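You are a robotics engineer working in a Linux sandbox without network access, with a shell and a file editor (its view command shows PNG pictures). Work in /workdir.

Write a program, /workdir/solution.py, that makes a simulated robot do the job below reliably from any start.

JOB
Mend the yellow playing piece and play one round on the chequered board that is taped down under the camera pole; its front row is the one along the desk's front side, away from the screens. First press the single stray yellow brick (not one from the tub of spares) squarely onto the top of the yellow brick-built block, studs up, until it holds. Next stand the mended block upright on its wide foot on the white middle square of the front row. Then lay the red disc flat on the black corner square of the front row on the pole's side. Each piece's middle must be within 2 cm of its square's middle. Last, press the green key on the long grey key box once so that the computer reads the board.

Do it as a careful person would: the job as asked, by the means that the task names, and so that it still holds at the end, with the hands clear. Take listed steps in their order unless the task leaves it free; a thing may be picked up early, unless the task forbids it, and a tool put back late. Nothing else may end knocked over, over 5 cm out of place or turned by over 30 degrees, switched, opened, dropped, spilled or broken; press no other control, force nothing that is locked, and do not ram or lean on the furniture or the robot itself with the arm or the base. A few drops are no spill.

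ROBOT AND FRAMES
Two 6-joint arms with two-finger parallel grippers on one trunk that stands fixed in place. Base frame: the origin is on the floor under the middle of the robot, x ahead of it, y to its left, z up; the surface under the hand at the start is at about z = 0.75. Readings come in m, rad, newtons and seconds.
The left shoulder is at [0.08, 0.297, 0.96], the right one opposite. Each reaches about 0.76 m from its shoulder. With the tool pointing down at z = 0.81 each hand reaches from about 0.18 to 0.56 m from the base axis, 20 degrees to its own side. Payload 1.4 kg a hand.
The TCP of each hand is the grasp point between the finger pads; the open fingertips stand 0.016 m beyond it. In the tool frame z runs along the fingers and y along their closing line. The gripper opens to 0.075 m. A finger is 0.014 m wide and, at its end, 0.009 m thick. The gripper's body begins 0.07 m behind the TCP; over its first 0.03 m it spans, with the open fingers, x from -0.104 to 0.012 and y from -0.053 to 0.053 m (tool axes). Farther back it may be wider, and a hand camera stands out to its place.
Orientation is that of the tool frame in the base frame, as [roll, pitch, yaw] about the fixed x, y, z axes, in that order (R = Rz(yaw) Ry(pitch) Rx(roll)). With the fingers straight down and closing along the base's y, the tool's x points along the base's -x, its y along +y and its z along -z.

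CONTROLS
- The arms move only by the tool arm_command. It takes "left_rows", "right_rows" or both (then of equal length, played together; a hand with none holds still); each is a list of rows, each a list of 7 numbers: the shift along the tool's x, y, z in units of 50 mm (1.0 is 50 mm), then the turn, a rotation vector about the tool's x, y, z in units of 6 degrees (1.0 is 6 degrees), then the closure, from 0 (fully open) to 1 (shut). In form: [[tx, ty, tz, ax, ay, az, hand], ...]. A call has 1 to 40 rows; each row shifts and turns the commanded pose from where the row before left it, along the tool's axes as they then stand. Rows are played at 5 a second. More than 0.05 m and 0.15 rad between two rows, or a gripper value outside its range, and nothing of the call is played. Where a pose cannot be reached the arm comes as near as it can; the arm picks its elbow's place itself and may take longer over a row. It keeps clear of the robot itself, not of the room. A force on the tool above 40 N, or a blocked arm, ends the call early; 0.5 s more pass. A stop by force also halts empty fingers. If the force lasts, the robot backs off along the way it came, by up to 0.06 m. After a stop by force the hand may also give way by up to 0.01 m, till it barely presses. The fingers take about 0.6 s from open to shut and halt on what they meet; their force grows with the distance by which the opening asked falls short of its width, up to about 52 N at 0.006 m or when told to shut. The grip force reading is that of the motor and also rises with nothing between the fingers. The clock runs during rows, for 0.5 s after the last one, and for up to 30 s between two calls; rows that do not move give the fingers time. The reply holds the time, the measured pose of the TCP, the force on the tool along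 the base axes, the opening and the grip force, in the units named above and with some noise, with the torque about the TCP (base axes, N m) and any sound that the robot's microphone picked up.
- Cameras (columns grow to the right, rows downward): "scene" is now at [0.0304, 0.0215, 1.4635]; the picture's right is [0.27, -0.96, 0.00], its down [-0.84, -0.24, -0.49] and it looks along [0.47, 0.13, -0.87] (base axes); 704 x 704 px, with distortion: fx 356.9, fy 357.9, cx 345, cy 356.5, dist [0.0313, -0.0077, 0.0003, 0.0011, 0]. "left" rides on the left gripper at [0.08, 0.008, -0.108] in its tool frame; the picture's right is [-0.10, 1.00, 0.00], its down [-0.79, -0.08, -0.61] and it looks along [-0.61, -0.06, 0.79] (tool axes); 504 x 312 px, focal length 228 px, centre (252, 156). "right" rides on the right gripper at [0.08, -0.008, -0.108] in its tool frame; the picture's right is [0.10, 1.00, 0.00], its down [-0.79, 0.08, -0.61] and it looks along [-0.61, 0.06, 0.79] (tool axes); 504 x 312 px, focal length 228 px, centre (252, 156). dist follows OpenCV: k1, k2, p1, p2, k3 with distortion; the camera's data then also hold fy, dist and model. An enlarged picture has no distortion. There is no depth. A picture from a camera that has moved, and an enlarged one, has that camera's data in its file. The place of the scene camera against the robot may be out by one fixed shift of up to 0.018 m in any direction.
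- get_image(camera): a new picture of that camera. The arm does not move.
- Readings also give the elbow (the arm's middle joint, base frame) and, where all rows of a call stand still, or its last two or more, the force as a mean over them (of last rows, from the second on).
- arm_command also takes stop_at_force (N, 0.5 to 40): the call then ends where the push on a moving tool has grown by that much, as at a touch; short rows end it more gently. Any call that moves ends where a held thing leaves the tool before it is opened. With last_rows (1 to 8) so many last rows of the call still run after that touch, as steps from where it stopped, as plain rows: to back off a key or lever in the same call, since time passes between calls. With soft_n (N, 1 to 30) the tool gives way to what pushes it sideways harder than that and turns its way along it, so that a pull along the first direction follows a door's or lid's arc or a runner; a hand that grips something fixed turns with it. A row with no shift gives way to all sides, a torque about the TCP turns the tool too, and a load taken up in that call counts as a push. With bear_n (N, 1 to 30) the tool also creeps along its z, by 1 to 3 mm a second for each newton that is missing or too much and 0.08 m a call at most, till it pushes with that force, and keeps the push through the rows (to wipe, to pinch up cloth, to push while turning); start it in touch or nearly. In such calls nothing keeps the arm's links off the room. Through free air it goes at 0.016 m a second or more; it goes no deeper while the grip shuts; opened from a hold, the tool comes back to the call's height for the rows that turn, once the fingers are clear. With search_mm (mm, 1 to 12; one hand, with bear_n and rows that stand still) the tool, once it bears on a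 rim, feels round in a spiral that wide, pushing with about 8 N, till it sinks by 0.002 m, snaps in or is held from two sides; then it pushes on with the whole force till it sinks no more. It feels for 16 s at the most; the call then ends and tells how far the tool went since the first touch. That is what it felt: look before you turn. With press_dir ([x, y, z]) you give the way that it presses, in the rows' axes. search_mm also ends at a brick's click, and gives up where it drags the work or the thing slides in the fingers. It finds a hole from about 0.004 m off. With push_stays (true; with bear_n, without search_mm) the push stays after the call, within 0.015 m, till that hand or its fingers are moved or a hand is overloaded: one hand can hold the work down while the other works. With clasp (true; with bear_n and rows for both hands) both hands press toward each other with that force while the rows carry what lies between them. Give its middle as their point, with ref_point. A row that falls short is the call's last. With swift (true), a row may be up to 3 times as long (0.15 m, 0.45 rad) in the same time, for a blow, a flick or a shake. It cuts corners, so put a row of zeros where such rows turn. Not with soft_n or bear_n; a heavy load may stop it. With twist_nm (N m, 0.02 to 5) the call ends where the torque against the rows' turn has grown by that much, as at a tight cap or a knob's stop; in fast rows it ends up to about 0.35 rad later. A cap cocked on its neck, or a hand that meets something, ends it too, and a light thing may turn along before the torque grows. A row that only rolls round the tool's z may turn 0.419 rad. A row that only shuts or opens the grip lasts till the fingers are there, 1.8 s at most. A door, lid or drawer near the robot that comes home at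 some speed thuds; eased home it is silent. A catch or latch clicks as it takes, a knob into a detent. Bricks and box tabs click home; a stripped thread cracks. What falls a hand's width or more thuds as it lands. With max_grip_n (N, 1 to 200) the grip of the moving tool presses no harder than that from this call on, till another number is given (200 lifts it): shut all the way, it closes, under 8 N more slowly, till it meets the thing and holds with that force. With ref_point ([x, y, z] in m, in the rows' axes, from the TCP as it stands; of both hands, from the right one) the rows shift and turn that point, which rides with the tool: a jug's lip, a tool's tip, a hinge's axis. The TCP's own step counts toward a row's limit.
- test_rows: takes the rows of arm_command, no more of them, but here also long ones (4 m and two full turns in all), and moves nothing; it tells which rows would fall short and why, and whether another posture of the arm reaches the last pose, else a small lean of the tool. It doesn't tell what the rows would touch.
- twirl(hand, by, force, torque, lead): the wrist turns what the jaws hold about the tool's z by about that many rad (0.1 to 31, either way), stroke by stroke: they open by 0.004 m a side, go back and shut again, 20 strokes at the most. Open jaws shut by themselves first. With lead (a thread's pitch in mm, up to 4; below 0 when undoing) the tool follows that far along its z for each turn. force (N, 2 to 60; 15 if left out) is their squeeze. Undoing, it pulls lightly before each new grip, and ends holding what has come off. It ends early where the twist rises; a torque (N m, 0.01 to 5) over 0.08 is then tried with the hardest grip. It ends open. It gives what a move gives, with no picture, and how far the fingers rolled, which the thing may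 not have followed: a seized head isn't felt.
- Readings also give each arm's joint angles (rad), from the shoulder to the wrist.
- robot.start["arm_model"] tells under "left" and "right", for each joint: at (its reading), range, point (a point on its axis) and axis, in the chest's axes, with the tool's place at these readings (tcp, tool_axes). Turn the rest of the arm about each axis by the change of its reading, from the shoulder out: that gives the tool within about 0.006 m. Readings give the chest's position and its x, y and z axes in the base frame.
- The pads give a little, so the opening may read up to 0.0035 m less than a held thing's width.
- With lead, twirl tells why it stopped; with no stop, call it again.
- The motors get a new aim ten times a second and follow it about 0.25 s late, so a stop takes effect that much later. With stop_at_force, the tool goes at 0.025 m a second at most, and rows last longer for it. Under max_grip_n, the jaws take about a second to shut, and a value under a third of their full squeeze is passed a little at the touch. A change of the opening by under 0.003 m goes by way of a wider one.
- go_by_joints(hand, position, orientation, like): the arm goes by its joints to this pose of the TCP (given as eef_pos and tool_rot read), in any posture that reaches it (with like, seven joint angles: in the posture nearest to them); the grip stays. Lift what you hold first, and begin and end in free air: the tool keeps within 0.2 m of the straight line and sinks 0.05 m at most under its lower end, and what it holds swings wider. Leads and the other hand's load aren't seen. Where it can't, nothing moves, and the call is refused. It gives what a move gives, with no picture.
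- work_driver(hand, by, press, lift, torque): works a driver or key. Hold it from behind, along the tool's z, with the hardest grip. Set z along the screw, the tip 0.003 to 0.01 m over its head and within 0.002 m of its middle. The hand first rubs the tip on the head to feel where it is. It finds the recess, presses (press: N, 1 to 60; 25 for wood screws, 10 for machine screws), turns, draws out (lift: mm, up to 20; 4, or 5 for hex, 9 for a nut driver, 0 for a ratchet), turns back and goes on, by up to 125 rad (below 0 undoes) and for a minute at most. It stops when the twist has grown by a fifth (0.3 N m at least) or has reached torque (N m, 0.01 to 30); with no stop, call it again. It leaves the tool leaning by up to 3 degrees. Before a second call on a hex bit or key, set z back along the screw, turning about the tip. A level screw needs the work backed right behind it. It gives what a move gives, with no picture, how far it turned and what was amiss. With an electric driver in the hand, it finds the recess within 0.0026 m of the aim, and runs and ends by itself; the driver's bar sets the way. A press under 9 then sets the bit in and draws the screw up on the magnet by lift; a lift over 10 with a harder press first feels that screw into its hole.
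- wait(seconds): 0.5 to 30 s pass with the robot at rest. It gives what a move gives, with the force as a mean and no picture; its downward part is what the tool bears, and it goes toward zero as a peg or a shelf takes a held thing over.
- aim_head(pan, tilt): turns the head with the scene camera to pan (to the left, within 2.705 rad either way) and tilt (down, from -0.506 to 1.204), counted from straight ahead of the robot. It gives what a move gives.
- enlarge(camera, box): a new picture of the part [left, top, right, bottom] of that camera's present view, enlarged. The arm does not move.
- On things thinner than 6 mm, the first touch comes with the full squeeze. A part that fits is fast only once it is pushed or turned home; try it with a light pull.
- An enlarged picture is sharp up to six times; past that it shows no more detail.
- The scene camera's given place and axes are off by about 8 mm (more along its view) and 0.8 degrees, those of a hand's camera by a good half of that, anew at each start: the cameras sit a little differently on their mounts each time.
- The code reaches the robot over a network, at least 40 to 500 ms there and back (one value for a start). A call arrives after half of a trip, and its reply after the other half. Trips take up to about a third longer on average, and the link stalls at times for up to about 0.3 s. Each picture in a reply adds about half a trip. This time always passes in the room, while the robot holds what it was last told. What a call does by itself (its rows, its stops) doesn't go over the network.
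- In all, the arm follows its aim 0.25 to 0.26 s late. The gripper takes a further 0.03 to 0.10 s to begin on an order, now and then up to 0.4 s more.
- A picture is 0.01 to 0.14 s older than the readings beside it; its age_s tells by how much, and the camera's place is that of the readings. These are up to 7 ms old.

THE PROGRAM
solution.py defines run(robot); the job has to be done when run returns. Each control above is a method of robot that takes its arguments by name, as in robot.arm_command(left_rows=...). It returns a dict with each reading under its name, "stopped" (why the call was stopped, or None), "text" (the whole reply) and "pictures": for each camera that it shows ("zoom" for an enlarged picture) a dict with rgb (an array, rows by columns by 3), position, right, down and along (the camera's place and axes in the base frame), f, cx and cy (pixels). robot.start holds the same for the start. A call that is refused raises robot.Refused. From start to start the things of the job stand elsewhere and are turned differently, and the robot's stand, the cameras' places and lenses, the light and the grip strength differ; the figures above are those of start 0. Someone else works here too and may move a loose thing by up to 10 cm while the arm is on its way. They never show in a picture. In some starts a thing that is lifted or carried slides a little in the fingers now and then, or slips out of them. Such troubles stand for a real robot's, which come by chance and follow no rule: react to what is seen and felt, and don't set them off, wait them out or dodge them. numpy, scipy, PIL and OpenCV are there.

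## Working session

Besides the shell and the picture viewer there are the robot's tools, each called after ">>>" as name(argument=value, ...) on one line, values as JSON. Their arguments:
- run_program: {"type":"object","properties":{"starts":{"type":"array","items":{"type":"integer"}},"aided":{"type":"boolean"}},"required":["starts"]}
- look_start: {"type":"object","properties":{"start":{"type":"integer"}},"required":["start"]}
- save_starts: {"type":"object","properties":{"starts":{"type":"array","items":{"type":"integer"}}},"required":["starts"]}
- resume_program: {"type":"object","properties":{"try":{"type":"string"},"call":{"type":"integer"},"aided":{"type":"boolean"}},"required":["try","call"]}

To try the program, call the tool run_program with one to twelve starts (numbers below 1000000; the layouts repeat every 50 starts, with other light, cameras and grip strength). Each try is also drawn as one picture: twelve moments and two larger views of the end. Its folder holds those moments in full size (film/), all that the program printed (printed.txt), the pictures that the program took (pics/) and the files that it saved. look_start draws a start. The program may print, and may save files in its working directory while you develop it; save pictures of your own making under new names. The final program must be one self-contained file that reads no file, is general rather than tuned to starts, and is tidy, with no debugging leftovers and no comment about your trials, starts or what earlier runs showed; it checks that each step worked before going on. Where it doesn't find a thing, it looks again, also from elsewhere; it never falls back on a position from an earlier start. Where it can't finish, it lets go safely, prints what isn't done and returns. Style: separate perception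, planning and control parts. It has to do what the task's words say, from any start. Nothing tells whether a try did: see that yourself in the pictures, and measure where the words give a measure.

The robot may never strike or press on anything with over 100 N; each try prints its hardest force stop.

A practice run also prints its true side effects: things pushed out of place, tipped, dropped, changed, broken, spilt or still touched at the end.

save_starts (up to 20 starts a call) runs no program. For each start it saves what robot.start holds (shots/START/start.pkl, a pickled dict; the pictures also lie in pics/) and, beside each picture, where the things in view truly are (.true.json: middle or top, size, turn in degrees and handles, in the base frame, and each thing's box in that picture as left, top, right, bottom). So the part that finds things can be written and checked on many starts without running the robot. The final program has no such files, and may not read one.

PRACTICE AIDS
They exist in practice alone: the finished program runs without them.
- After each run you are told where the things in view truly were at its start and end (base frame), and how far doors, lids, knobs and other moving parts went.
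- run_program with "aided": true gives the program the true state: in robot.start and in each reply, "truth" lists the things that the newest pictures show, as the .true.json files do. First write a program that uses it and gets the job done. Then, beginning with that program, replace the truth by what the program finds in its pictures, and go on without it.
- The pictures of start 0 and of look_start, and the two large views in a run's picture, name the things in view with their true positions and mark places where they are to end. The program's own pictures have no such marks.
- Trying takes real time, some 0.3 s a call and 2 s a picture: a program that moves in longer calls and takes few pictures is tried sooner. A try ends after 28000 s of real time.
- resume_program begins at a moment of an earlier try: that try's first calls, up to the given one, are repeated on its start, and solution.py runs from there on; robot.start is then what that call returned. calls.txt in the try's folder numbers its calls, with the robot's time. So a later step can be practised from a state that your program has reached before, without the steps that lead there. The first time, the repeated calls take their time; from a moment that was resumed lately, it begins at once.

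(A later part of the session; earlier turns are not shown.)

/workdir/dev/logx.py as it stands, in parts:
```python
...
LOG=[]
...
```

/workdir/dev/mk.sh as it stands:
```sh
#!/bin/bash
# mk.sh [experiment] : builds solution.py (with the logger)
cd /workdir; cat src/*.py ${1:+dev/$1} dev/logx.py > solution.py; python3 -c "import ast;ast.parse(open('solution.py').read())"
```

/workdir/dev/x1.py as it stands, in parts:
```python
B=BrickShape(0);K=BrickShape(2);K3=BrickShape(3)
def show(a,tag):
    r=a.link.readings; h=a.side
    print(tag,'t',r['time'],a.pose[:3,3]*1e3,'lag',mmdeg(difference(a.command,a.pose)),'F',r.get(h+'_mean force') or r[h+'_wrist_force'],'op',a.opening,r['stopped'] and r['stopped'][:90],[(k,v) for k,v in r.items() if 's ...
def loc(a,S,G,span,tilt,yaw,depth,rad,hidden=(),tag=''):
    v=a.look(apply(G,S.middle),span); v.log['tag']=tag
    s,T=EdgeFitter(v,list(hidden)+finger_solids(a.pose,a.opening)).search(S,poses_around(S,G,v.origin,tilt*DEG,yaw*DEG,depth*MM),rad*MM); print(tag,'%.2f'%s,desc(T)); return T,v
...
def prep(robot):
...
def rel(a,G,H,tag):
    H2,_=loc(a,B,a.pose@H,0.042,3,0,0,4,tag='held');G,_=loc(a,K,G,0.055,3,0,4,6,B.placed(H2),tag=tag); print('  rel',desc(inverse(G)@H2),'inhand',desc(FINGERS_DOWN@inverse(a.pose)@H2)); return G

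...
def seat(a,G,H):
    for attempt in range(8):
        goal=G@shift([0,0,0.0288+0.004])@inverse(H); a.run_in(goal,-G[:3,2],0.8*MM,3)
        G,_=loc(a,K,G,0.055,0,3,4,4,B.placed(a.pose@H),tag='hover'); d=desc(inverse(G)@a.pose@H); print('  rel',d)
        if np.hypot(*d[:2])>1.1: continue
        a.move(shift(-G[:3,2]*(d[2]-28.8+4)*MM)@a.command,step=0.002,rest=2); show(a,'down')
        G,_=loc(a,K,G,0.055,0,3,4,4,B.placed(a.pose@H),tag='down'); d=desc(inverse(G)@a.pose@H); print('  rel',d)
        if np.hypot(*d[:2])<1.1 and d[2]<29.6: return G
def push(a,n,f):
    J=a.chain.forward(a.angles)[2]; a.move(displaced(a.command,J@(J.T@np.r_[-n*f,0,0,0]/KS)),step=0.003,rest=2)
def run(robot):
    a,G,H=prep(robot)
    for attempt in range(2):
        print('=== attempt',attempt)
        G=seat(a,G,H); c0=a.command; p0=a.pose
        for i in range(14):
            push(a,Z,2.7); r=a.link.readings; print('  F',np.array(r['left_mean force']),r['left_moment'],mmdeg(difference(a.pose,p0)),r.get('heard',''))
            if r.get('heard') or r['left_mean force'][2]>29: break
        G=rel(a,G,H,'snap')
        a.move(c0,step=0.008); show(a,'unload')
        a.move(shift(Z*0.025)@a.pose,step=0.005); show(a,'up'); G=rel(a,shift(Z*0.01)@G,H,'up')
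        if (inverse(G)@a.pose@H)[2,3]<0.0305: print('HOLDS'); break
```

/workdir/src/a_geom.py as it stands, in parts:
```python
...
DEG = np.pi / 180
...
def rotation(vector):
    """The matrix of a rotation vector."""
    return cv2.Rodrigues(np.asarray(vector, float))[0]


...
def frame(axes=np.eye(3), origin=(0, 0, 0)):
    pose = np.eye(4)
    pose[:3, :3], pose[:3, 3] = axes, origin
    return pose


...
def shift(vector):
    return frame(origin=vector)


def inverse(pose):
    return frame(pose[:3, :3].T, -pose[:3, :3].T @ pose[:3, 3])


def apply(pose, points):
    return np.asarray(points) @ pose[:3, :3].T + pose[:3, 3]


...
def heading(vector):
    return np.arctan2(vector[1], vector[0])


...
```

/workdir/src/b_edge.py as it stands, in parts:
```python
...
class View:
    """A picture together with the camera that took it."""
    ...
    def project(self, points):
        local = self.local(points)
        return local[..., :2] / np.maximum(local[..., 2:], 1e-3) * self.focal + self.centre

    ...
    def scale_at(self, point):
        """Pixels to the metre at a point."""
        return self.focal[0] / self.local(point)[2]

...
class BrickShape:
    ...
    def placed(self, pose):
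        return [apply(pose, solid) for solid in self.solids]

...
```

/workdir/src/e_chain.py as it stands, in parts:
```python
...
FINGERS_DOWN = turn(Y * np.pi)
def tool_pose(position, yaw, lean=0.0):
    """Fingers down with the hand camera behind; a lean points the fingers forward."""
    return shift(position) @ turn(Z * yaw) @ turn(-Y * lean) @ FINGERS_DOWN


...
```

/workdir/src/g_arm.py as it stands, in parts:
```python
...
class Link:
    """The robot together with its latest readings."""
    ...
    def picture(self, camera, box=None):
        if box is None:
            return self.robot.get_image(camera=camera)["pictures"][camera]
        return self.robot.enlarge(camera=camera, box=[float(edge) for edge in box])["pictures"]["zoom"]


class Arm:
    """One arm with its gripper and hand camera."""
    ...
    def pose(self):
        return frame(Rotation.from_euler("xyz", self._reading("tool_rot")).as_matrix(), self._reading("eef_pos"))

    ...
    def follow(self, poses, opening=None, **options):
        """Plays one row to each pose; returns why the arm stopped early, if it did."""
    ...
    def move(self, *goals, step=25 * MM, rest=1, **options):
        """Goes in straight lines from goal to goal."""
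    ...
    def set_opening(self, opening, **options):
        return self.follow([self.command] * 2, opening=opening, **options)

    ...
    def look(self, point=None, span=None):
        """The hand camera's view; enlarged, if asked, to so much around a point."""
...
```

>>> run_program(starts=[0,25], aided=true)

```text
start 0: the program ran to its end; ended at 101 s after 69 calls; force stops 0; side effects: block/cap is still touched; picture: runs/012_start0/film.png
truly, at the start (base frame, m): middle brick middle [0.296, 0.117, 0.774], turned 129.0 degrees; block middle [0.302, 0.122, 0.755], turned 129.0 degrees; front centre square top [0.479, 0.163, 0.753], turned -90.0 degrees; disc middle [0.254, 0.031, 0.753], turned -83.0 degrees; front right square top [0.479, 0.105, 0.753], turned -90.0 degrees; read key middle [0.499, -0.144, 0.782], slid to -0.0 (shut 0.0, open 0.002); top brick middle [0.27, 0.23, 0.755], turned -90.0 degrees; lower brick middle [0.296, 0.117, 0.764], turned 129.0 degrees; foot brick middle [0.29, 0.112, 0.755], turned 129.0 degrees; hint key middle [0.499, -0.178, 0.781], slid to -0.0 (shut 0.0, open 0.002); new key middle [0.499, -0.212, 0.781], slid to -0.0 (shut 0.0, open 0.002); key box middle [0.495, -0.22, 0.765], turned -90.0 degrees; save key middle [0.499, -0.246, 0.781], slid to -0.0 (shut 0.0, open 0.002); level dial middle [0.497, -0.29, 0.788], turned to 0.0 degrees (shut 0.0, open 70.0); white wire middle [0.5, 0.5, 0.754]; camera shutter middle [0.523, 0.141, 1.225], slid to 0.022 (shut 0.0, open 0.022)
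truly, at the end (base frame, m): middle brick middle [0.293, 0.123, 0.774], turned 130.0 degrees; block middle [0.299, 0.128, 0.755], turned 130.0 degrees; front centre square top [0.479, 0.163, 0.753], turned -90.0 degrees; disc middle [0.254, 0.031, 0.753], turned -83.0 degrees; front right square top [0.479, 0.105, 0.753], turned -90.0 degrees; read key middle [0.499, -0.144, 0.782], slid to -0.0 (shut 0.0, open 0.002); top brick middle [0.29, 0.125, 0.803], turned -50.0 degrees; lower brick middle [0.293, 0.123, 0.764], turned 130.0 degrees; foot brick middle [0.287, 0.118, 0.755], turned 130.0 degrees; level dial middle [0.497, -0.29, 0.788], turned to 0.0 degrees (shut 0.0, open 70.0); save key middle [0.499, -0.246, 0.781], slid to -0.0 (shut 0.0, open 0.002); new key middle [0.499, -0.212, 0.781], slid to -0.0 (shut 0.0, open 0.002); key box middle [0.495, -0.22, 0.765], turned -90.0 degrees; hint key middle [0.499, -0.178, 0.781], slid to -0.0 (shut 0.0, open 0.002); piece tray middle [0.525, -0.435, 0.761], turned -90.0 degrees; kitchen scale tare button middle [0.434, -0.675, 0.769], slid to -0.0 (shut 0.0, open 0.002)
truly, parts that move: read key slides from 0 (shut) to 2 (open) mm: -0 at the start, -0 to -0 on the way, -0 at the end; hint key slides from 0 (shut) to 2 (open) mm: -0 at the start, -0 to -0 on the way, -0 at the end; new key slides from 0 (shut) to 2 (open) mm: -0 at the start, -0 to -0 on the way, -0 at the end; save key slides from 0 (shut) to 2 (open) mm: -0 at the start, -0 to -0 on the way, -0 at the end; level dial turns from 0 (shut) to 70 (open) degrees: 0 at the start, 0 to 0 on the way, 0 at the end; camera shutter slides from 0 (shut) to 22 (open) mm: 22 at the start, 22 to 22 on the way, 22 at the end; kitchen scale tare button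 slides from 0 (shut) to 2 (open) mm: -0 at the start, -0 to -0 on the way, -0 at the end
 -0.08] [-1.2  0.5 -4.2  0.6  0.3  0. ] 
  F [-1.7  1.1 20. ] [0.04, 0.03, 0.0] [-1.1  1.  -4.6  0.8  0.4  0.1] 
  F [-0.1  0.5 23.1] [0.05, -0.01, -0.02] [-1.4  1.1 -5.1  0.8  0.5  0. ] 
  F [-1.6  0.8 24.6] [0.1, -0.04, 0.0] [-1.1  1.3 -5.6  0.9  0.5  0.1] pop
held 0.73 [290.7 105.7 770.9  -3.   -0.8 -49.8]
snap 0.74 [291.3 104.4 745.   -4.   -1.2 -49.8]
  rel [ 0.4 -0.4 25.9  0.3  1.   0.1] inhand [  0.6  -0.3 -22.5  -1.3  -0.8  -0.3]
unload t 68.7 [290.8 108.  797.1] lag [-0.6 -2.3 -5.  -0.6 -0.3 -0.3] F [-2.4, 1.2, 3.4] op 0.0144 None []
up t 70.8 [287.7 111.  818.2] lag [ 3.1 -3.   3.9 -0.8 -0.9 -0.1] F [-0.8, 0.6, -1.0] op 0.0144 None []
held 0.72 [288.2 110.2 795.7  -1.2  -0.6 -49.5]
up 0.75 [292.2 105.4 749.   -3.5  -1.1 -49.6]
  rel [-3.5 -1.1 47.   1.1  2.1  0.1] inhand [  0.6  -0.1 -22.5  -0.4  -0.3  -0.2]
=== attempt 1
hover 0.74 [291.9 104.7 748.5  -3.5  -1.1 -50. ]
  rel [ 0.   0.1 33.   0.1  0.1  0.4]
down t 80.2 [290.6 107.3 799. ] lag [-0.7 -0.2 -7.7  0.2  0.1  0.1] F [0.28, 0.48, 4.54] op 0.0144 None []
down 0.75 [291.8 104.7 748.2  -3.   -1.  -50. ]
  rel [ 0.  -0.1 29.  -0.  -0.4  0.4]
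  F [-1.1  1.3  7. ] [-0.05, -0.02, -0.02] [-0.1  0.5 -2.4  0.1  0.2 -0. ] 
  F [0.3 0.  9. ] [0.04, 0.09, 0.02] [-0.2  0.6 -2.6  0.1  0.2 -0. ] 
  F [-1.9  2.  11.1] [-0.03, 0.03, -0.02] [-0.4  0.5 -3.1  0.2  0.4 -0. ] 
  F [ 1.2 -0.8 12.7] [0.06, 0.04, 0.0] [-0.4  0.8 -3.4  0.3  0.3  0.1] 
  F [-1.7  1.4 15.7] [0.04, 0.01, 0.03] [-0.4  1.  -4.   0.3  0.4  0.1] 
  F [ 1.1 -0.5 18.8] [0.07, 0.06, 0.0] [-0.7  1.  -4.3  0.3  0.4  0.1] 
  F [ 0.8 -0.3 20. ] [0.07, 0.05, -0.01] [-1.   0.8 -4.8  0.7  0.5 -0.1] 
  F [-0.6  0.6 22.4] [0.07, 0.05, -0.04] [-1.1  1.6 -5.5  0.8  0.6  0.1] 
  F [ 0.2 -0.2 25.1] [0.11, 0.07, -0.04] [-1.3  1.8 -5.9  1.   0.6  0.1] 
  F [ 0.   0.  27.2] [0.11, 0.1, -0.04] [-1.6  2.1 -6.4  1.1  0.9  0.1] 
  F [ 0.1 -0.2 29.3] [0.16, 0.06, -0.02] [-3.1  3.1 -7.5  1.3  1.1  0.1] 
held 0.74 [287.8 109.7 769.5  -1.7  -0.6 -49.2]
snap 0.73 [288.5 107.9 743.7  -3.7  -0.9 -49.7]
  rel [-0.3 -0.1 25.8  1.1  1.8  0.5] inhand [  0.3  -0.1 -22.   -0.5  -0.4  -0.2]
unload t 98.5 [289.9 109.6 797. ] lag [ 0.  -2.5 -5.7 -0.9 -0.2  0.1] F [3.0, -2.3, 3.9] op 0.0144 None []
up t 100.7 [286.4 113.8 817.8] lag [ 3.5 -4.2  4.2 -0.9 -1.1 -0.1] F [-0.4, -0.5, -2.1] op 0.0144 None []
held 0.72 [286.7 113.2 795.4  -0.7   0.3 -49.4]
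up 0.74 [290.1 108.9 748.8  -3.5  -1.1 -48.9]
  rel [-2.8 -0.9 46.8  0.8  3.  -0.4] inhand [  0.5  -0.2 -22.4  -0.6   0.2  -0.3]

start 25: the program ran to its end; ended at 113 s after 72 calls; force stops 0; side effects: block/cap is still touched; picture: runs/012_start25/film.png
truly, at the start (base frame, m): middle brick middle [0.286, 0.071, 0.774], turned 24.0 degrees; block middle [0.289, 0.064, 0.755], turned 24.0 degrees; front centre square top [0.579, 0.113, 0.753], turned -90.0 degrees; disc middle [0.266, -0.074, 0.753], turned 117.0 degrees; front right square top [0.579, 0.055, 0.753], turned -90.0 degrees; read key middle [0.599, -0.194, 0.782], slid to -0.0 (shut 0.0, open 0.002); top brick middle [0.37, 0.18, 0.755], turned -90.0 degrees; lower brick middle [0.286, 0.071, 0.764], turned 24.0 degrees; foot brick middle [0.283, 0.078, 0.755], turned 24.0 degrees; hint key middle [0.599, -0.228, 0.781], slid to -0.0 (shut 0.0, open 0.002); new key middle [0.599, -0.262, 0.781], slid to -0.0 (shut 0.0, open 0.002); key box middle [0.595, -0.27, 0.765], turned -90.0 degrees; save key middle [0.599, -0.296, 0.781], slid to -0.0 (shut 0.0, open 0.002); level dial middle [0.597, -0.34, 0.788], turned to 0.0 degrees (shut 0.0, open 70.0); camera shutter middle [0.623, 0.091, 1.225], slid to 0.022 (shut 0.0, open 0.022); white wire middle [0.6, 0.45, 0.754]
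truly, at the end (base frame, m): middle brick middle [0.284, 0.069, 0.774], turned 26.0 degrees; block middle [0.287, 0.062, 0.755], turned 26.0 degrees; front centre square top [0.579, 0.113, 0.753], turned -90.0 degrees; disc middle [0.266, -0.074, 0.753], turned 117.0 degrees; front right square top [0.579, 0.055, 0.753], turned -90.0 degrees; read key middle [0.599, -0.194, 0.782], slid to -0.0 (shut 0.0, open 0.002); top brick middle [0.284, 0.069, 0.804], turned 24.0 degrees; lower brick middle [0.284, 0.069, 0.764], turned 26.0 degrees; foot brick middle [0.28, 0.076, 0.755], turned 26.0 degrees; level dial middle [0.597, -0.34, 0.788], turned to 0.0 degrees (shut 0.0, open 70.0); save key middle [0.599, -0.296, 0.781], slid to -0.0 (shut 0.0, open 0.002); new key middle [0.599, -0.262, 0.781], slid to -0.0 (shut 0.0, open 0.002); key box middle [0.595, -0.27, 0.765], turned -90.0 degrees; hint key middle [0.599, -0.228, 0.781], slid to -0.0 (shut 0.0, open 0.002); piece tray middle [0.625, -0.485, 0.761], turned -90.0 degrees
truly, parts that move: read key slides from 0 (shut) to 2 (open) mm: -0 at the start, -0 to -0 on the way, -0 at the end; hint key slides from 0 (shut) to 2 (open) mm: -0 at the start, -0 to -0 on the way, -0 at the end; new key slides from 0 (shut) to 2 (open) mm: -0 at the start, -0 to -0 on the way, -0 at the end; save key slides from 0 (shut) to 2 (open) mm: -0 at the start, -0 to -0 on the way, -0 at the end; level dial turns from 0 (shut) to 70 (open) degrees: 0 at the start, 0 to 0 on the way, 0 at the end; camera shutter slides from 0 (shut) to 22 (open) mm: 22 at the start, 22 to 22 on the way, 22 at the end
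 0.6 -0.1 -3.1  0.1 -0.   0.2] 
  F [-1.3  1.5 19.7] [0.1, -0.08, -0.06] [ 0.5 -0.5 -3.6  0.4  0.3  0.2] 
  F [-0.7  1.1 21.9] [0.11, -0.07, -0.07] [ 0.8 -0.3 -4.1  0.4  0.2  0.3] 
  F [ 0.6 -0.5 25.4] [0.17, -0.11, -0.03] [ 0.9  0.1 -4.8  0.5  0.2  0.5] pop
held 0.66 [287.   68.4 775.6   0.7  -0.4  24.8]
snap 0.73 [285.6  69.8 750.3   1.5  -0.7  25.4]
  rel [ 1.3 -1.3 25.3 -0.6  0.7 -0.6] inhand [  2.1  -0.3 -19.   -0.5  -1.2   0.3]
unload t 80.6 [284.6  65.7 797.9] lag [-3.1  3.8 -6.   0.9  0.3 -0.1] F [0.7, 0.8, 4.4] op 0.0145 None []
up t 82.8 [282.   68.  817.2] lag [ 2.6 -2.3  5.7 -0.4 -0.8 -0. ] F [-0.4, 0.7, -2.0] op 0.0145 None []
held 0.71 [283.   68.6 798.7  -0.4   1.5  24.5]
up 0.71 [284.6  68.  753.3   0.    0.6  25.3]
  rel [-1.6  1.3 45.4 -0.   1.  -0.8] inhand [  1.6  -0.3 -18.5  -0.9   0.1  -0.1]
=== attempt 1
hover 0.72 [284.8  67.8 753.    0.2   0.5  25.4]
  rel [-0.1  0.4 33.4 -0.2  0.3  0. ]
down t 90.5 [283.2  67.4 799.6] lag [-2.1  1.7 -7.7  0.9  0.4  0.2] F [-0.05, 0.9, 4.73] op 0.0145 None []
down 0.71 [283.4  68.1 752.6   0.5   0.2  26.3]
  rel [ 0.6 -0.4 28.7 -0.2  0.8 -1. ]
  F [-1.4  2.4  6.2] [0.07, -0.02, -0.04] [ 0.2  0.  -1.8  0.2  0.  -0. ] 
  F [0.5 0.5 9.6] [0.09, -0.03, -0.01] [ 0.5  0.  -2.3  0.2 -0.1 -0. ] 
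  F [ 0.   1.  11.6] [0.03, 0.0, -0.06] [ 0.3 -0.2 -2.7  0.3 -0.1  0.1] 
  F [-1.3  1.5 13.4] [0.07, -0.06, 0.0] [ 0.7 -0.1 -2.9  0.4  0.   0.1] 
  F [ 1.2 -0.5 16.9] [0.1, -0.03, -0.02] [ 0.9  0.1 -3.5  0.4  0.   0.2] 
  F [-0.4  0.7 19.3] [0.04, -0.07, -0.01] [ 1.  -0.1 -3.8  0.4  0.   0.3] 
  F [-0.4  0.6 21.2] [0.12, 0.17, -0.06] [ 1.2  0.3 -4.2  0.5  0.1  0.4] 
  F [-1.4  1.5 23.7] [0.06, -0.05, -0.04] [ 1.4 -0.5 -4.6  0.6  0.2  0.4] 
  F [-0.5  0.6 27.1] [0.15, -0.07, 0.01] [ 1.2 -0.2 -5.2  0.8  0.3  0.4] 
  F [-0.1 -0.2 28.5] [0.15, -0.04, 0.0] [-0.3  0.8 -7.4  0.9  0.5  0.5] 
  F [ 0.7 -0.2 30.7] [0.06, -0.06, 0.01] [-0.9  0.7 -9.9  1.1  0.7  0.4] 
held 0.68 [284.   69.4 770.1   2.1   0.6  25.1]
snap 0.73 [280.4  72.3 745.8   2.3   0.2  26.6]
  rel [ 2.3 -3.3 24.4 -0.   0.4 -1.5] inhand [  2.6  -0.1 -19.5   0.4  -1.8   0.3]
unload t 109.8 [285.   64.6 798.1] lag [-3.9  4.5 -6.2  1.3  0.6 -0.2] F [2.0, -0.7, 3.7] op 0.0145 None []
up t 112.0 [282.2  66.3 819.8] lag [ 2.8 -1.7  3.3 -0.4 -0.8  0. ] F [-1.2, 1.2, -1.1] op 0.0145 None []
held 0.72 [283.2  66.7 801.4  -0.3   1.6  24.5]
up 0.72 [282.   66.5 753.5  -0.    0.6  27.3]
  rel [ 0.7 -0.1 48.   0.2  1.1 -2.8] inhand [  1.6  -0.2 -18.3  -0.2  -0.1  -0.4]
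```

```bash
cd /workdir/dev; python3 - <<'EOF'
s=open('x2.py').read(); s=s[:s.index('def run(robot)')]
open('x2.py','w').write(s+'''
def test(a,G,H):
    a.move(shift(Z*0.02)@a.pose,step=0.005); show(a,'up')
    G,_=loc(a,K,shift(Z*0.008)@G,0.06,0,3,8,10,B.placed(a.pose@H),tag='up'); z=(inverse(G)@a.pose@H)[2,3]; print('HOLDS' if z<0.0305 else 'loose',z); return G,z<0.0305
def run(robot):
    a,G,H=prep(robot)
    for top in(13,17,21,'s20','s28'):
        print('=== attempt',top)
        G=seat(a,G,H); c0=a.command; p0=a.pose
        if isinstance(top,str):
            a.follow([a.command]*3,bear_n=int(top[1:]),search_mm=2); show(a,'search'); print(a.link.readings['stopped']); G=rel(a,G,H,'snap')
        else:
            for i in range(14):
                push(a,Z,2.7); r=a.link.readings; print('%.1f'%r['left_mean force'][2],r.get('heard',''),end='; ')
                if r.get('heard') or r['left_mean force'][2]>top-1.2: break
            print(); G=rel(a,G,H,'snap'); a.move(c0,step=0.008)
        G,ok=test(a,G,H)
        if ok: return
    a.move(shift(Z*0.03)@a.pose,tool_pose([0.3,0.25,0.80],0),tool_pose([0.3,0.25,0.772],0)); a.set_opening(0.04); a.move(tool_pose([0.3,0.25,0.84],0))
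    g=G@shift([0,0,0.03])@FINGERS_DOWN; a.move(shift(Z*0.05)@g,g); a.set_opening(0); a.move(shift(Z*0.04)@g); show(a,'lifted'); a.look(G[:3,3]+Z*0.02,0.1)
''')
EOF
cat x0.py x2.py > x1.py; ./mk.sh x1.py
```

```text
(no output)
```

>>> run_program(starts=[0], aided=true)

```text
start 0: the program ran to its end; ended at 61 s after 38 calls; force stops 0; side effects: block/cap is still touched; picture: runs/013_start0/film.png
truly, at the start (base frame, m): middle brick middle [0.296, 0.117, 0.774], turned 129.0 degrees; block middle [0.302, 0.122, 0.755], turned 129.0 degrees; front centre square top [0.479, 0.163, 0.753], turned -90.0 degrees; disc middle [0.254, 0.031, 0.753], turned -83.0 degrees; front right square top [0.479, 0.105, 0.753], turned -90.0 degrees; read key middle [0.499, -0.144, 0.782], slid to -0.0 (shut 0.0, open 0.002); top brick middle [0.27, 0.23, 0.755], turned -90.0 degrees; lower brick middle [0.296, 0.117, 0.764], turned 129.0 degrees; foot brick middle [0.29, 0.112, 0.755], turned 129.0 degrees; hint key middle [0.499, -0.178, 0.781], slid to -0.0 (shut 0.0, open 0.002); new key middle [0.499, -0.212, 0.781], slid to -0.0 (shut 0.0, open 0.002); key box middle [0.495, -0.22, 0.765], turned -90.0 degrees; save key middle [0.499, -0.246, 0.781], slid to -0.0 (shut 0.0, open 0.002); level dial middle [0.497, -0.29, 0.788], turned to 0.0 degrees (shut 0.0, open 70.0); white wire middle [0.5, 0.5, 0.754]; camera shutter middle [0.523, 0.141, 1.225], slid to 0.022 (shut 0.0, open 0.022)
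truly, at the end (base frame, m): middle brick middle [0.292, 0.121, 0.786], turned 129.0 degrees; block middle [0.297, 0.126, 0.767], turned 129.0 degrees; front centre square top [0.479, 0.163, 0.753], turned -90.0 degrees; disc middle [0.254, 0.031, 0.753], turned -83.0 degrees; front right square top [0.479, 0.105, 0.753], turned -90.0 degrees; read key middle [0.499, -0.144, 0.782], slid to -0.0 (shut 0.0, open 0.002); top brick middle [0.292, 0.121, 0.796], turned -51.0 degrees; lower brick middle [0.291, 0.121, 0.776], turned 129.0 degrees; foot brick middle [0.285, 0.116, 0.767], turned 129.0 degrees; level dial middle [0.497, -0.29, 0.788], turned to 0.0 degrees (shut 0.0, open 70.0); save key middle [0.499, -0.246, 0.781], slid to -0.0 (shut 0.0, open 0.002); new key middle [0.499, -0.212, 0.781], slid to -0.0 (shut 0.0, open 0.002); key box middle [0.495, -0.22, 0.765], turned -90.0 degrees; hint key middle [0.499, -0.178, 0.781], slid to -0.0 (shut 0.0, open 0.002); piece tray middle [0.525, -0.435, 0.761], turned -90.0 degrees; kitchen scale tare button middle [0.434, -0.675, 0.769], slid to -0.0 (shut 0.0, open 0.002)
truly, parts that move: read key slides from 0 (shut) to 2 (open) mm: -0 at the start, -0 to -0 on the way, -0 at the end; hint key slides from 0 (shut) to 2 (open) mm: -0 at the start, -0 to -0 on the way, -0 at the end; new key slides from 0 (shut) to 2 (open) mm: -0 at the start, -0 to -0 on the way, -0 at the end; save key slides from 0 (shut) to 2 (open) mm: -0 at the start, -0 to -0 on the way, -0 at the end; level dial turns from 0 (shut) to 70 (open) degrees: 0 at the start, 0 to 0 on the way, 0 at the end; camera shutter slides from 0 (shut) to 22 (open) mm: 22 at the start, 22 to 22 on the way, 22 at the end; kitchen scale tare button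 slides from 0 (shut) to 2 (open) mm: -0 at the start, -0 to -0 on the way, -0 at the end
brick 0.80 [268.8 217.7 748.9  -2.4  -1.5 -89.4]
brick 0.81 [268.  219.2 748.3  -2.9  -2.9 -89. ]
above t 26.4 [266.4 220.6 772.7] lag [-1.7  0.8 -0.7  0.5  0.1  0.1] F [0.2, 1.3, 3.2] op 0.0342 None []
touch t 28.2 [266.8 220.2 766.2] lag [0. 0. 0. 0. 0. 0.] F [0.4, 1.1, 0.1] op 0.0342 stopped in row 6 (left hand): the force on the tool changed by as much as was asked; the c []
raised t 32.1 [266.6 220.5 769.6] lag [ 0.9 -0.1 -1.2  0.1 -0.1 -0. ] F [-0.1, 0.7, 2.2] op 0.0342 None []
shut t 33.2 [266.4 220.5 769.4] lag [ 1.1 -0.1 -1.   0.1 -0.1 -0. ] F [0.38, 0.57, 2.23] op 0.0143 None []
held 0.76 [262.4 221.6 792.5  -2.8  -0.7 -89.3]
inhand [  0.7  -0.2 -21.5  -1.1  -0.5  -0.3]
block 0.74 [292.4 101.8 749.   -3.4  -0.5 -50.3]
miss [-2.4  4.1 -6.4  1.5  0.7  0. ]
hover 0.75 [293.  101.  748.7  -3.6  -1.1 -50.1]
  rel [ 5.1 -0.8 47.3 -0.7 -1.  -0.2]
=== attempt 13
hover 0.75 [292.7 101.9 748.4  -3.6  -1.2 -50.1]
  rel [ 1.  -0.1 32.7 -0.2 -0.2  0. ]
down t 50.5 [291.1 104.6 798.5] lag [-0.  -0.8 -5.8  0.   0.3  0.2] F [-0.14, 1.18, 4.46] op 0.0143 None []
down 0.75 [292.5 101.8 748.   -3.1  -0.7 -50.1]
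  rel [ 0.1 -0.2 29.1  0.1 -0.5 -0.2]
6.7 ; 8.8 ; 11.0 ; 12.7 ; 
held 0.73 [291.8 103.2 773.4  -3.5  -1.  -50. ]
snap 0.74 [292.3 102.1 746.8  -3.8  -1.2 -50. ]
  rel [ 0.5 -0.4 26.6 -0.   0.4  0. ] inhand [  1.   -0.3 -21.9  -1.5  -0.8  -0.3]
up t 60.5 [287.3 109.7 810.5] lag [ 4.3 -4.4  6.8 -0.9 -0.9 -0.1] F [-0.4, -0.2, -2.8] op 0.0143 None []
up 0.75 [287.7 108.2 761.   -2.2  -0.4 -49.7]
HOLDS 0.028025783501928664
```

```bash
cd /workdir/dev; grep -v '^hover\|^up \|^down \|^held\|^unload 0\|^creep' ../runs/013_start0/printed.txt | cut -c1-260 | sed -n '7,100p'
```

```text
inhand [  0.7  -0.2 -21.5  -1.1  -0.5  -0.3]
block 0.74 [292.4 101.8 749.   -3.4  -0.5 -50.3]
miss [-2.4  4.1 -6.4  1.5  0.7  0. ]
  rel [ 5.1 -0.8 47.3 -0.7 -1.  -0.2]
=== attempt 13
  rel [ 1.  -0.1 32.7 -0.2 -0.2  0. ]
  rel [ 0.1 -0.2 29.1  0.1 -0.5 -0.2]
6.7 ; 8.8 ; 11.0 ; 12.7 ; 
snap 0.74 [292.3 102.1 746.8  -3.8  -1.2 -50. ]
  rel [ 0.5 -0.4 26.6 -0.   0.4  0. ] inhand [  1.   -0.3 -21.9  -1.5  -0.8  -0.3]
HOLDS 0.028025783501928664
```

```bash
cd /workdir/dev; cat > x3.py <<'EOF'
def scene(L,P=None,span=None):
    pic=L.picture('scene')  if P is None else None
    if P is not None:
        v=View(L.robot.start['pictures']['scene']); u=v.project(P); h=span*v.scale_at(P)/2; pic=L.picture('scene',np.r_[u-h,u+h])
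    v=View(pic); LOG.append(dict(kind='pic',cam='scene',tag='scene',view=dict(v.__dict__),time=0,fits=[]))
def run(robot):
    L=Link(robot); a=Arm(L,'left'); r=Arm(L,'right'); T={t['name']:t for t in robot.start['truth']}
    a.move(tool_pose([0.26,0.38,0.97],0.38)); r.move(tool_pose([0.26,-0.38,0.97],-0.38))
    sq=np.array(T['front centre square']['top']); w=(T['front centre square']['yaw']+90)*DEG; Bd=frame(rotation(Z*w),sq)
    key=apply(Bd,[0.02,-0.307,0.032]); d=np.array(T['disc']['centre'])
    scene(L); scene(L,apply(Bd,[0.06,0,0]),0.45); scene(L,apply(Bd,[0.02,-0.37,0]),0.3); scene(L,apply(Bd,[0.2,0.6,0]),0.4)
    az=heading(key-[0.06,-0.3,0]); lean=max(0,np.hypot(*(key-[0.06,-0.3,0])[:2])-0.44)*190*DEG
    r.move(tool_pose(key+Z*0.12,az,lean),opening=0); r.look(); r.move(tool_pose(key+Z*0.04,az,lean)); r.look(); r.look(key,0.06)
    r.move(tool_pose(key+Z*0.12,az,lean)); az=heading(d-[0.06,-0.3,0]); r.move(tool_pose(d+Z*0.06,az,0.3),opening=0.07); r.look(); r.look(d,0.08)
    r.move(tool_pose([0.26,-0.38,0.97],-0.38))
    az=heading(sq-[0.06,0.3,0]); lean=max(0,np.hypot(*(sq-[0.06,0.3,0])[:2])-0.44)*190*DEG
    a.move(tool_pose(sq+Z*0.1,az,lean),opening=0.016); a.look(); a.move(tool_pose(sq+Z*0.05,az,lean)); a.look(); scene(L,apply(Bd,[0.0,0,0.1]),0.5)
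EOF
./mk.sh x3.py
```

```text
(no output)
```

>>> run_program(starts=[11,23], aided=true)

```text
start 11: the program ran to its end; ended at 31 s after 21 calls; force stops 0; side effects: none; picture: runs/014_start11/film.png
truly, at the start (base frame, m): middle brick middle [0.448, 0.105, 0.774], turned -102.0 degrees; block middle [0.44, 0.107, 0.755], turned -102.0 degrees; front centre square top [0.666, -0.012, 0.753], turned -135.0 degrees; disc middle [0.316, 0.076, 0.753], turned 5.0 degrees; front right square top [0.625, -0.053, 0.753], turned -135.0 degrees; read key middle [0.463, -0.243, 0.782], slid to -0.0 (shut 0.0, open 0.002); hint key middle [0.439, -0.267, 0.781], slid to -0.0 (shut 0.0, open 0.002); lower brick middle [0.448, 0.105, 0.764], turned -102.0 degrees; new key middle [0.415, -0.291, 0.781], slid to -0.0 (shut 0.0, open 0.002); foot brick middle [0.455, 0.104, 0.755], turned -102.0 degrees; save key middle [0.391, -0.315, 0.781], slid to -0.0 (shut 0.0, open 0.002); key box middle [0.407, -0.293, 0.765], turned -135.0 degrees; level dial middle [0.359, -0.344, 0.788], turned to 0.0 degrees (shut 0.0, open 70.0); top brick middle [0.566, 0.184, 0.755], turned -135.0 degrees; camera lead middle [0.589, -0.343, 1.079]; piece tray middle [0.276, -0.467, 0.761], turned -135.0 degrees
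truly, at the end (base frame, m): middle brick middle [0.448, 0.105, 0.774], turned -102.0 degrees; block middle [0.44, 0.107, 0.755], turned -102.0 degrees; front centre square top [0.666, -0.012, 0.753], turned -135.0 degrees; disc middle [0.316, 0.076, 0.753], turned 5.0 degrees; front right square top [0.625, -0.053, 0.753], turned -135.0 degrees; read key middle [0.463, -0.243, 0.782], slid to -0.0 (shut 0.0, open 0.002); top brick middle [0.566, 0.184, 0.755], turned -135.0 degrees; level dial middle [0.359, -0.344, 0.788], turned to 0.0 degrees (shut 0.0, open 70.0); lower brick middle [0.448, 0.105, 0.764], turned -102.0 degrees; piece tray middle [0.276, -0.467, 0.761], turned -135.0 degrees; save key middle [0.391, -0.315, 0.781], slid to -0.0 (shut 0.0, open 0.002); new key middle [0.415, -0.291, 0.781], slid to -0.0 (shut 0.0, open 0.002); key box middle [0.407, -0.293, 0.765], turned -135.0 degrees; hint key middle [0.439, -0.267, 0.781], slid to -0.0 (shut 0.0, open 0.002); spare brick middle [0.439, -0.526, 0.759], turned -45.0 degrees; spare brick middle [0.455, -0.51, 0.759], turned -40.0 degrees
truly, parts that move: read key slides from 0 (shut) to 2 (open) mm: -0 at the start, -0 to -0 on the way, -0 at the end; hint key slides from 0 (shut) to 2 (open) mm: -0 at the start, -0 to -0 on the way, -0 at the end; new key slides from 0 (shut) to 2 (open) mm: -0 at the start, -0 to -0 on the way, -0 at the end; save key slides from 0 (shut) to 2 (open) mm: -0 at the start, -0 to -0 on the way, -0 at the end; level dial turns from 0 (shut) to 70 (open) degrees: 0 at the start, 0 to 0 on the way, 0 at the end; computer power key slides from 0 (shut) to 2 (open) mm: -0 at the start, -0 to -0 on the way, -0 at the end

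start 23: the program crashed; ended at 9 s after 6 calls; force stops 0; side effects: none; picture: runs/014_start23/film.png
truly, at the start (base frame, m): middle brick middle [0.333, 0.13, 0.774], turned -110.0 degrees; block middle [0.326, 0.133, 0.755], turned -110.0 degrees; front centre square top [0.629, 0.113, 0.753], turned -90.0 degrees; disc middle [0.345, -0.139, 0.753], turned 92.0 degrees; front right square top [0.629, 0.055, 0.753], turned -90.0 degrees; read key middle [0.649, -0.194, 0.782], slid to -0.0 (shut 0.0, open 0.002); lower brick middle [0.333, 0.13, 0.764], turned -110.0 degrees; foot brick middle [0.341, 0.127, 0.755], turned -110.0 degrees; top brick middle [0.42, 0.18, 0.755], turned -90.0 degrees; hint key middle [0.649, -0.228, 0.781], slid to -0.0 (shut 0.0, open 0.002); new key middle [0.649, -0.262, 0.781], slid to -0.0 (shut 0.0, open 0.002); key box middle [0.645, -0.27, 0.765], turned -90.0 degrees; save key middle [0.649, -0.296, 0.781], slid to -0.0 (shut 0.0, open 0.002); white wire middle [0.65, 0.45, 0.754]; level dial middle [0.647, -0.34, 0.788], turned to 0.0 degrees (shut 0.0, open 70.0)
truly, at the end (base frame, m): middle brick middle [0.333, 0.13, 0.774], turned -110.0 degrees; block middle [0.326, 0.133, 0.755], turned -110.0 degrees; front centre square top [0.629, 0.113, 0.753], turned -90.0 degrees; disc middle [0.345, -0.139, 0.753], turned 92.0 degrees; front right square top [0.629, 0.055, 0.753], turned -90.0 degrees; read key middle [0.649, -0.194, 0.782], slid to -0.0 (shut 0.0, open 0.002); lower brick middle [0.333, 0.13, 0.764], turned -110.0 degrees; top brick middle [0.42, 0.18, 0.755], turned -90.0 degrees; foot brick middle [0.341, 0.127, 0.755], turned -110.0 degrees; level dial middle [0.647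, -0.34, 0.788], turned to 0.0 degrees (shut 0.0, open 70.0); save key middle [0.649, -0.296, 0.781], slid to -0.0 (shut 0.0, open 0.002)
truly, parts that move: read key slides from 0 (shut) to 2 (open) mm: -0 at the start, -0 to -0 on the way, -0 at the end; hint key slides from 0 (shut) to 2 (open) mm: -0 at the start, -0 to -0 on the way, -0 at the end; new key slides from 0 (shut) to 2 (open) mm: -0 at the start, -0 to -0 on the way, -0 at the end; save key slides from 0 (shut) to 2 (open) mm: -0 at the start, -0 to -0 on the way, -0 at the end; level dial turns from 0 (shut) to 70 (open) degrees: 0 at the start, 0 to 0 on the way, 0 at the end
Traceback (most recent call last):
  File "solution.py", line 557, in run
    try: _run(robot)
         ~~~~^^^^^^^
  File "solution.py", line 528, in run
    scene(L); scene(L,apply(Bd,[0.06,0,0]),0.45); scene(L,apply(Bd,[0.02,-0.37,0]),0.3); scene(L,apply(Bd,[0.2,0.6,0]),0.4)
                                                                                         ~~~~~^^^^^^^^^^^^^^^^^^^^^^^^^^^^^
  File "solution.py", line 521, in scene
    v=View(L.robot.start['pictures']['scene']); u=v.project(P); h=span*v.scale_at(P)/2; pic=L.picture('scene',np.r_[u-h,u+h])
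                                                                                            ~~~~~~~~~^^^^^^^^^^^^^^^^^^^^^^^^
  File "solution.py", line 433, in picture
    return self.robot.enlarge(camera=camera, box=[float(edge) for edge in box])["pictures"]["zoom"]
           ~~~~~~~~~~~~~~~~~~^^^^^^^^^^^^^^^^^^^^^^^^^^^^^^^^^^^^^^^^^^^^^^^^^^
Refused: -42.96647054824585 is not a number from 0 to 704
```

```bash
cd /workdir/dev; python3 w.py 14:11 "0-3" 2 1.0 n n; cp m1.png m2.png; python3 w.py 14:11 "4-11" 4 0.9
```

```text
(no output)
```

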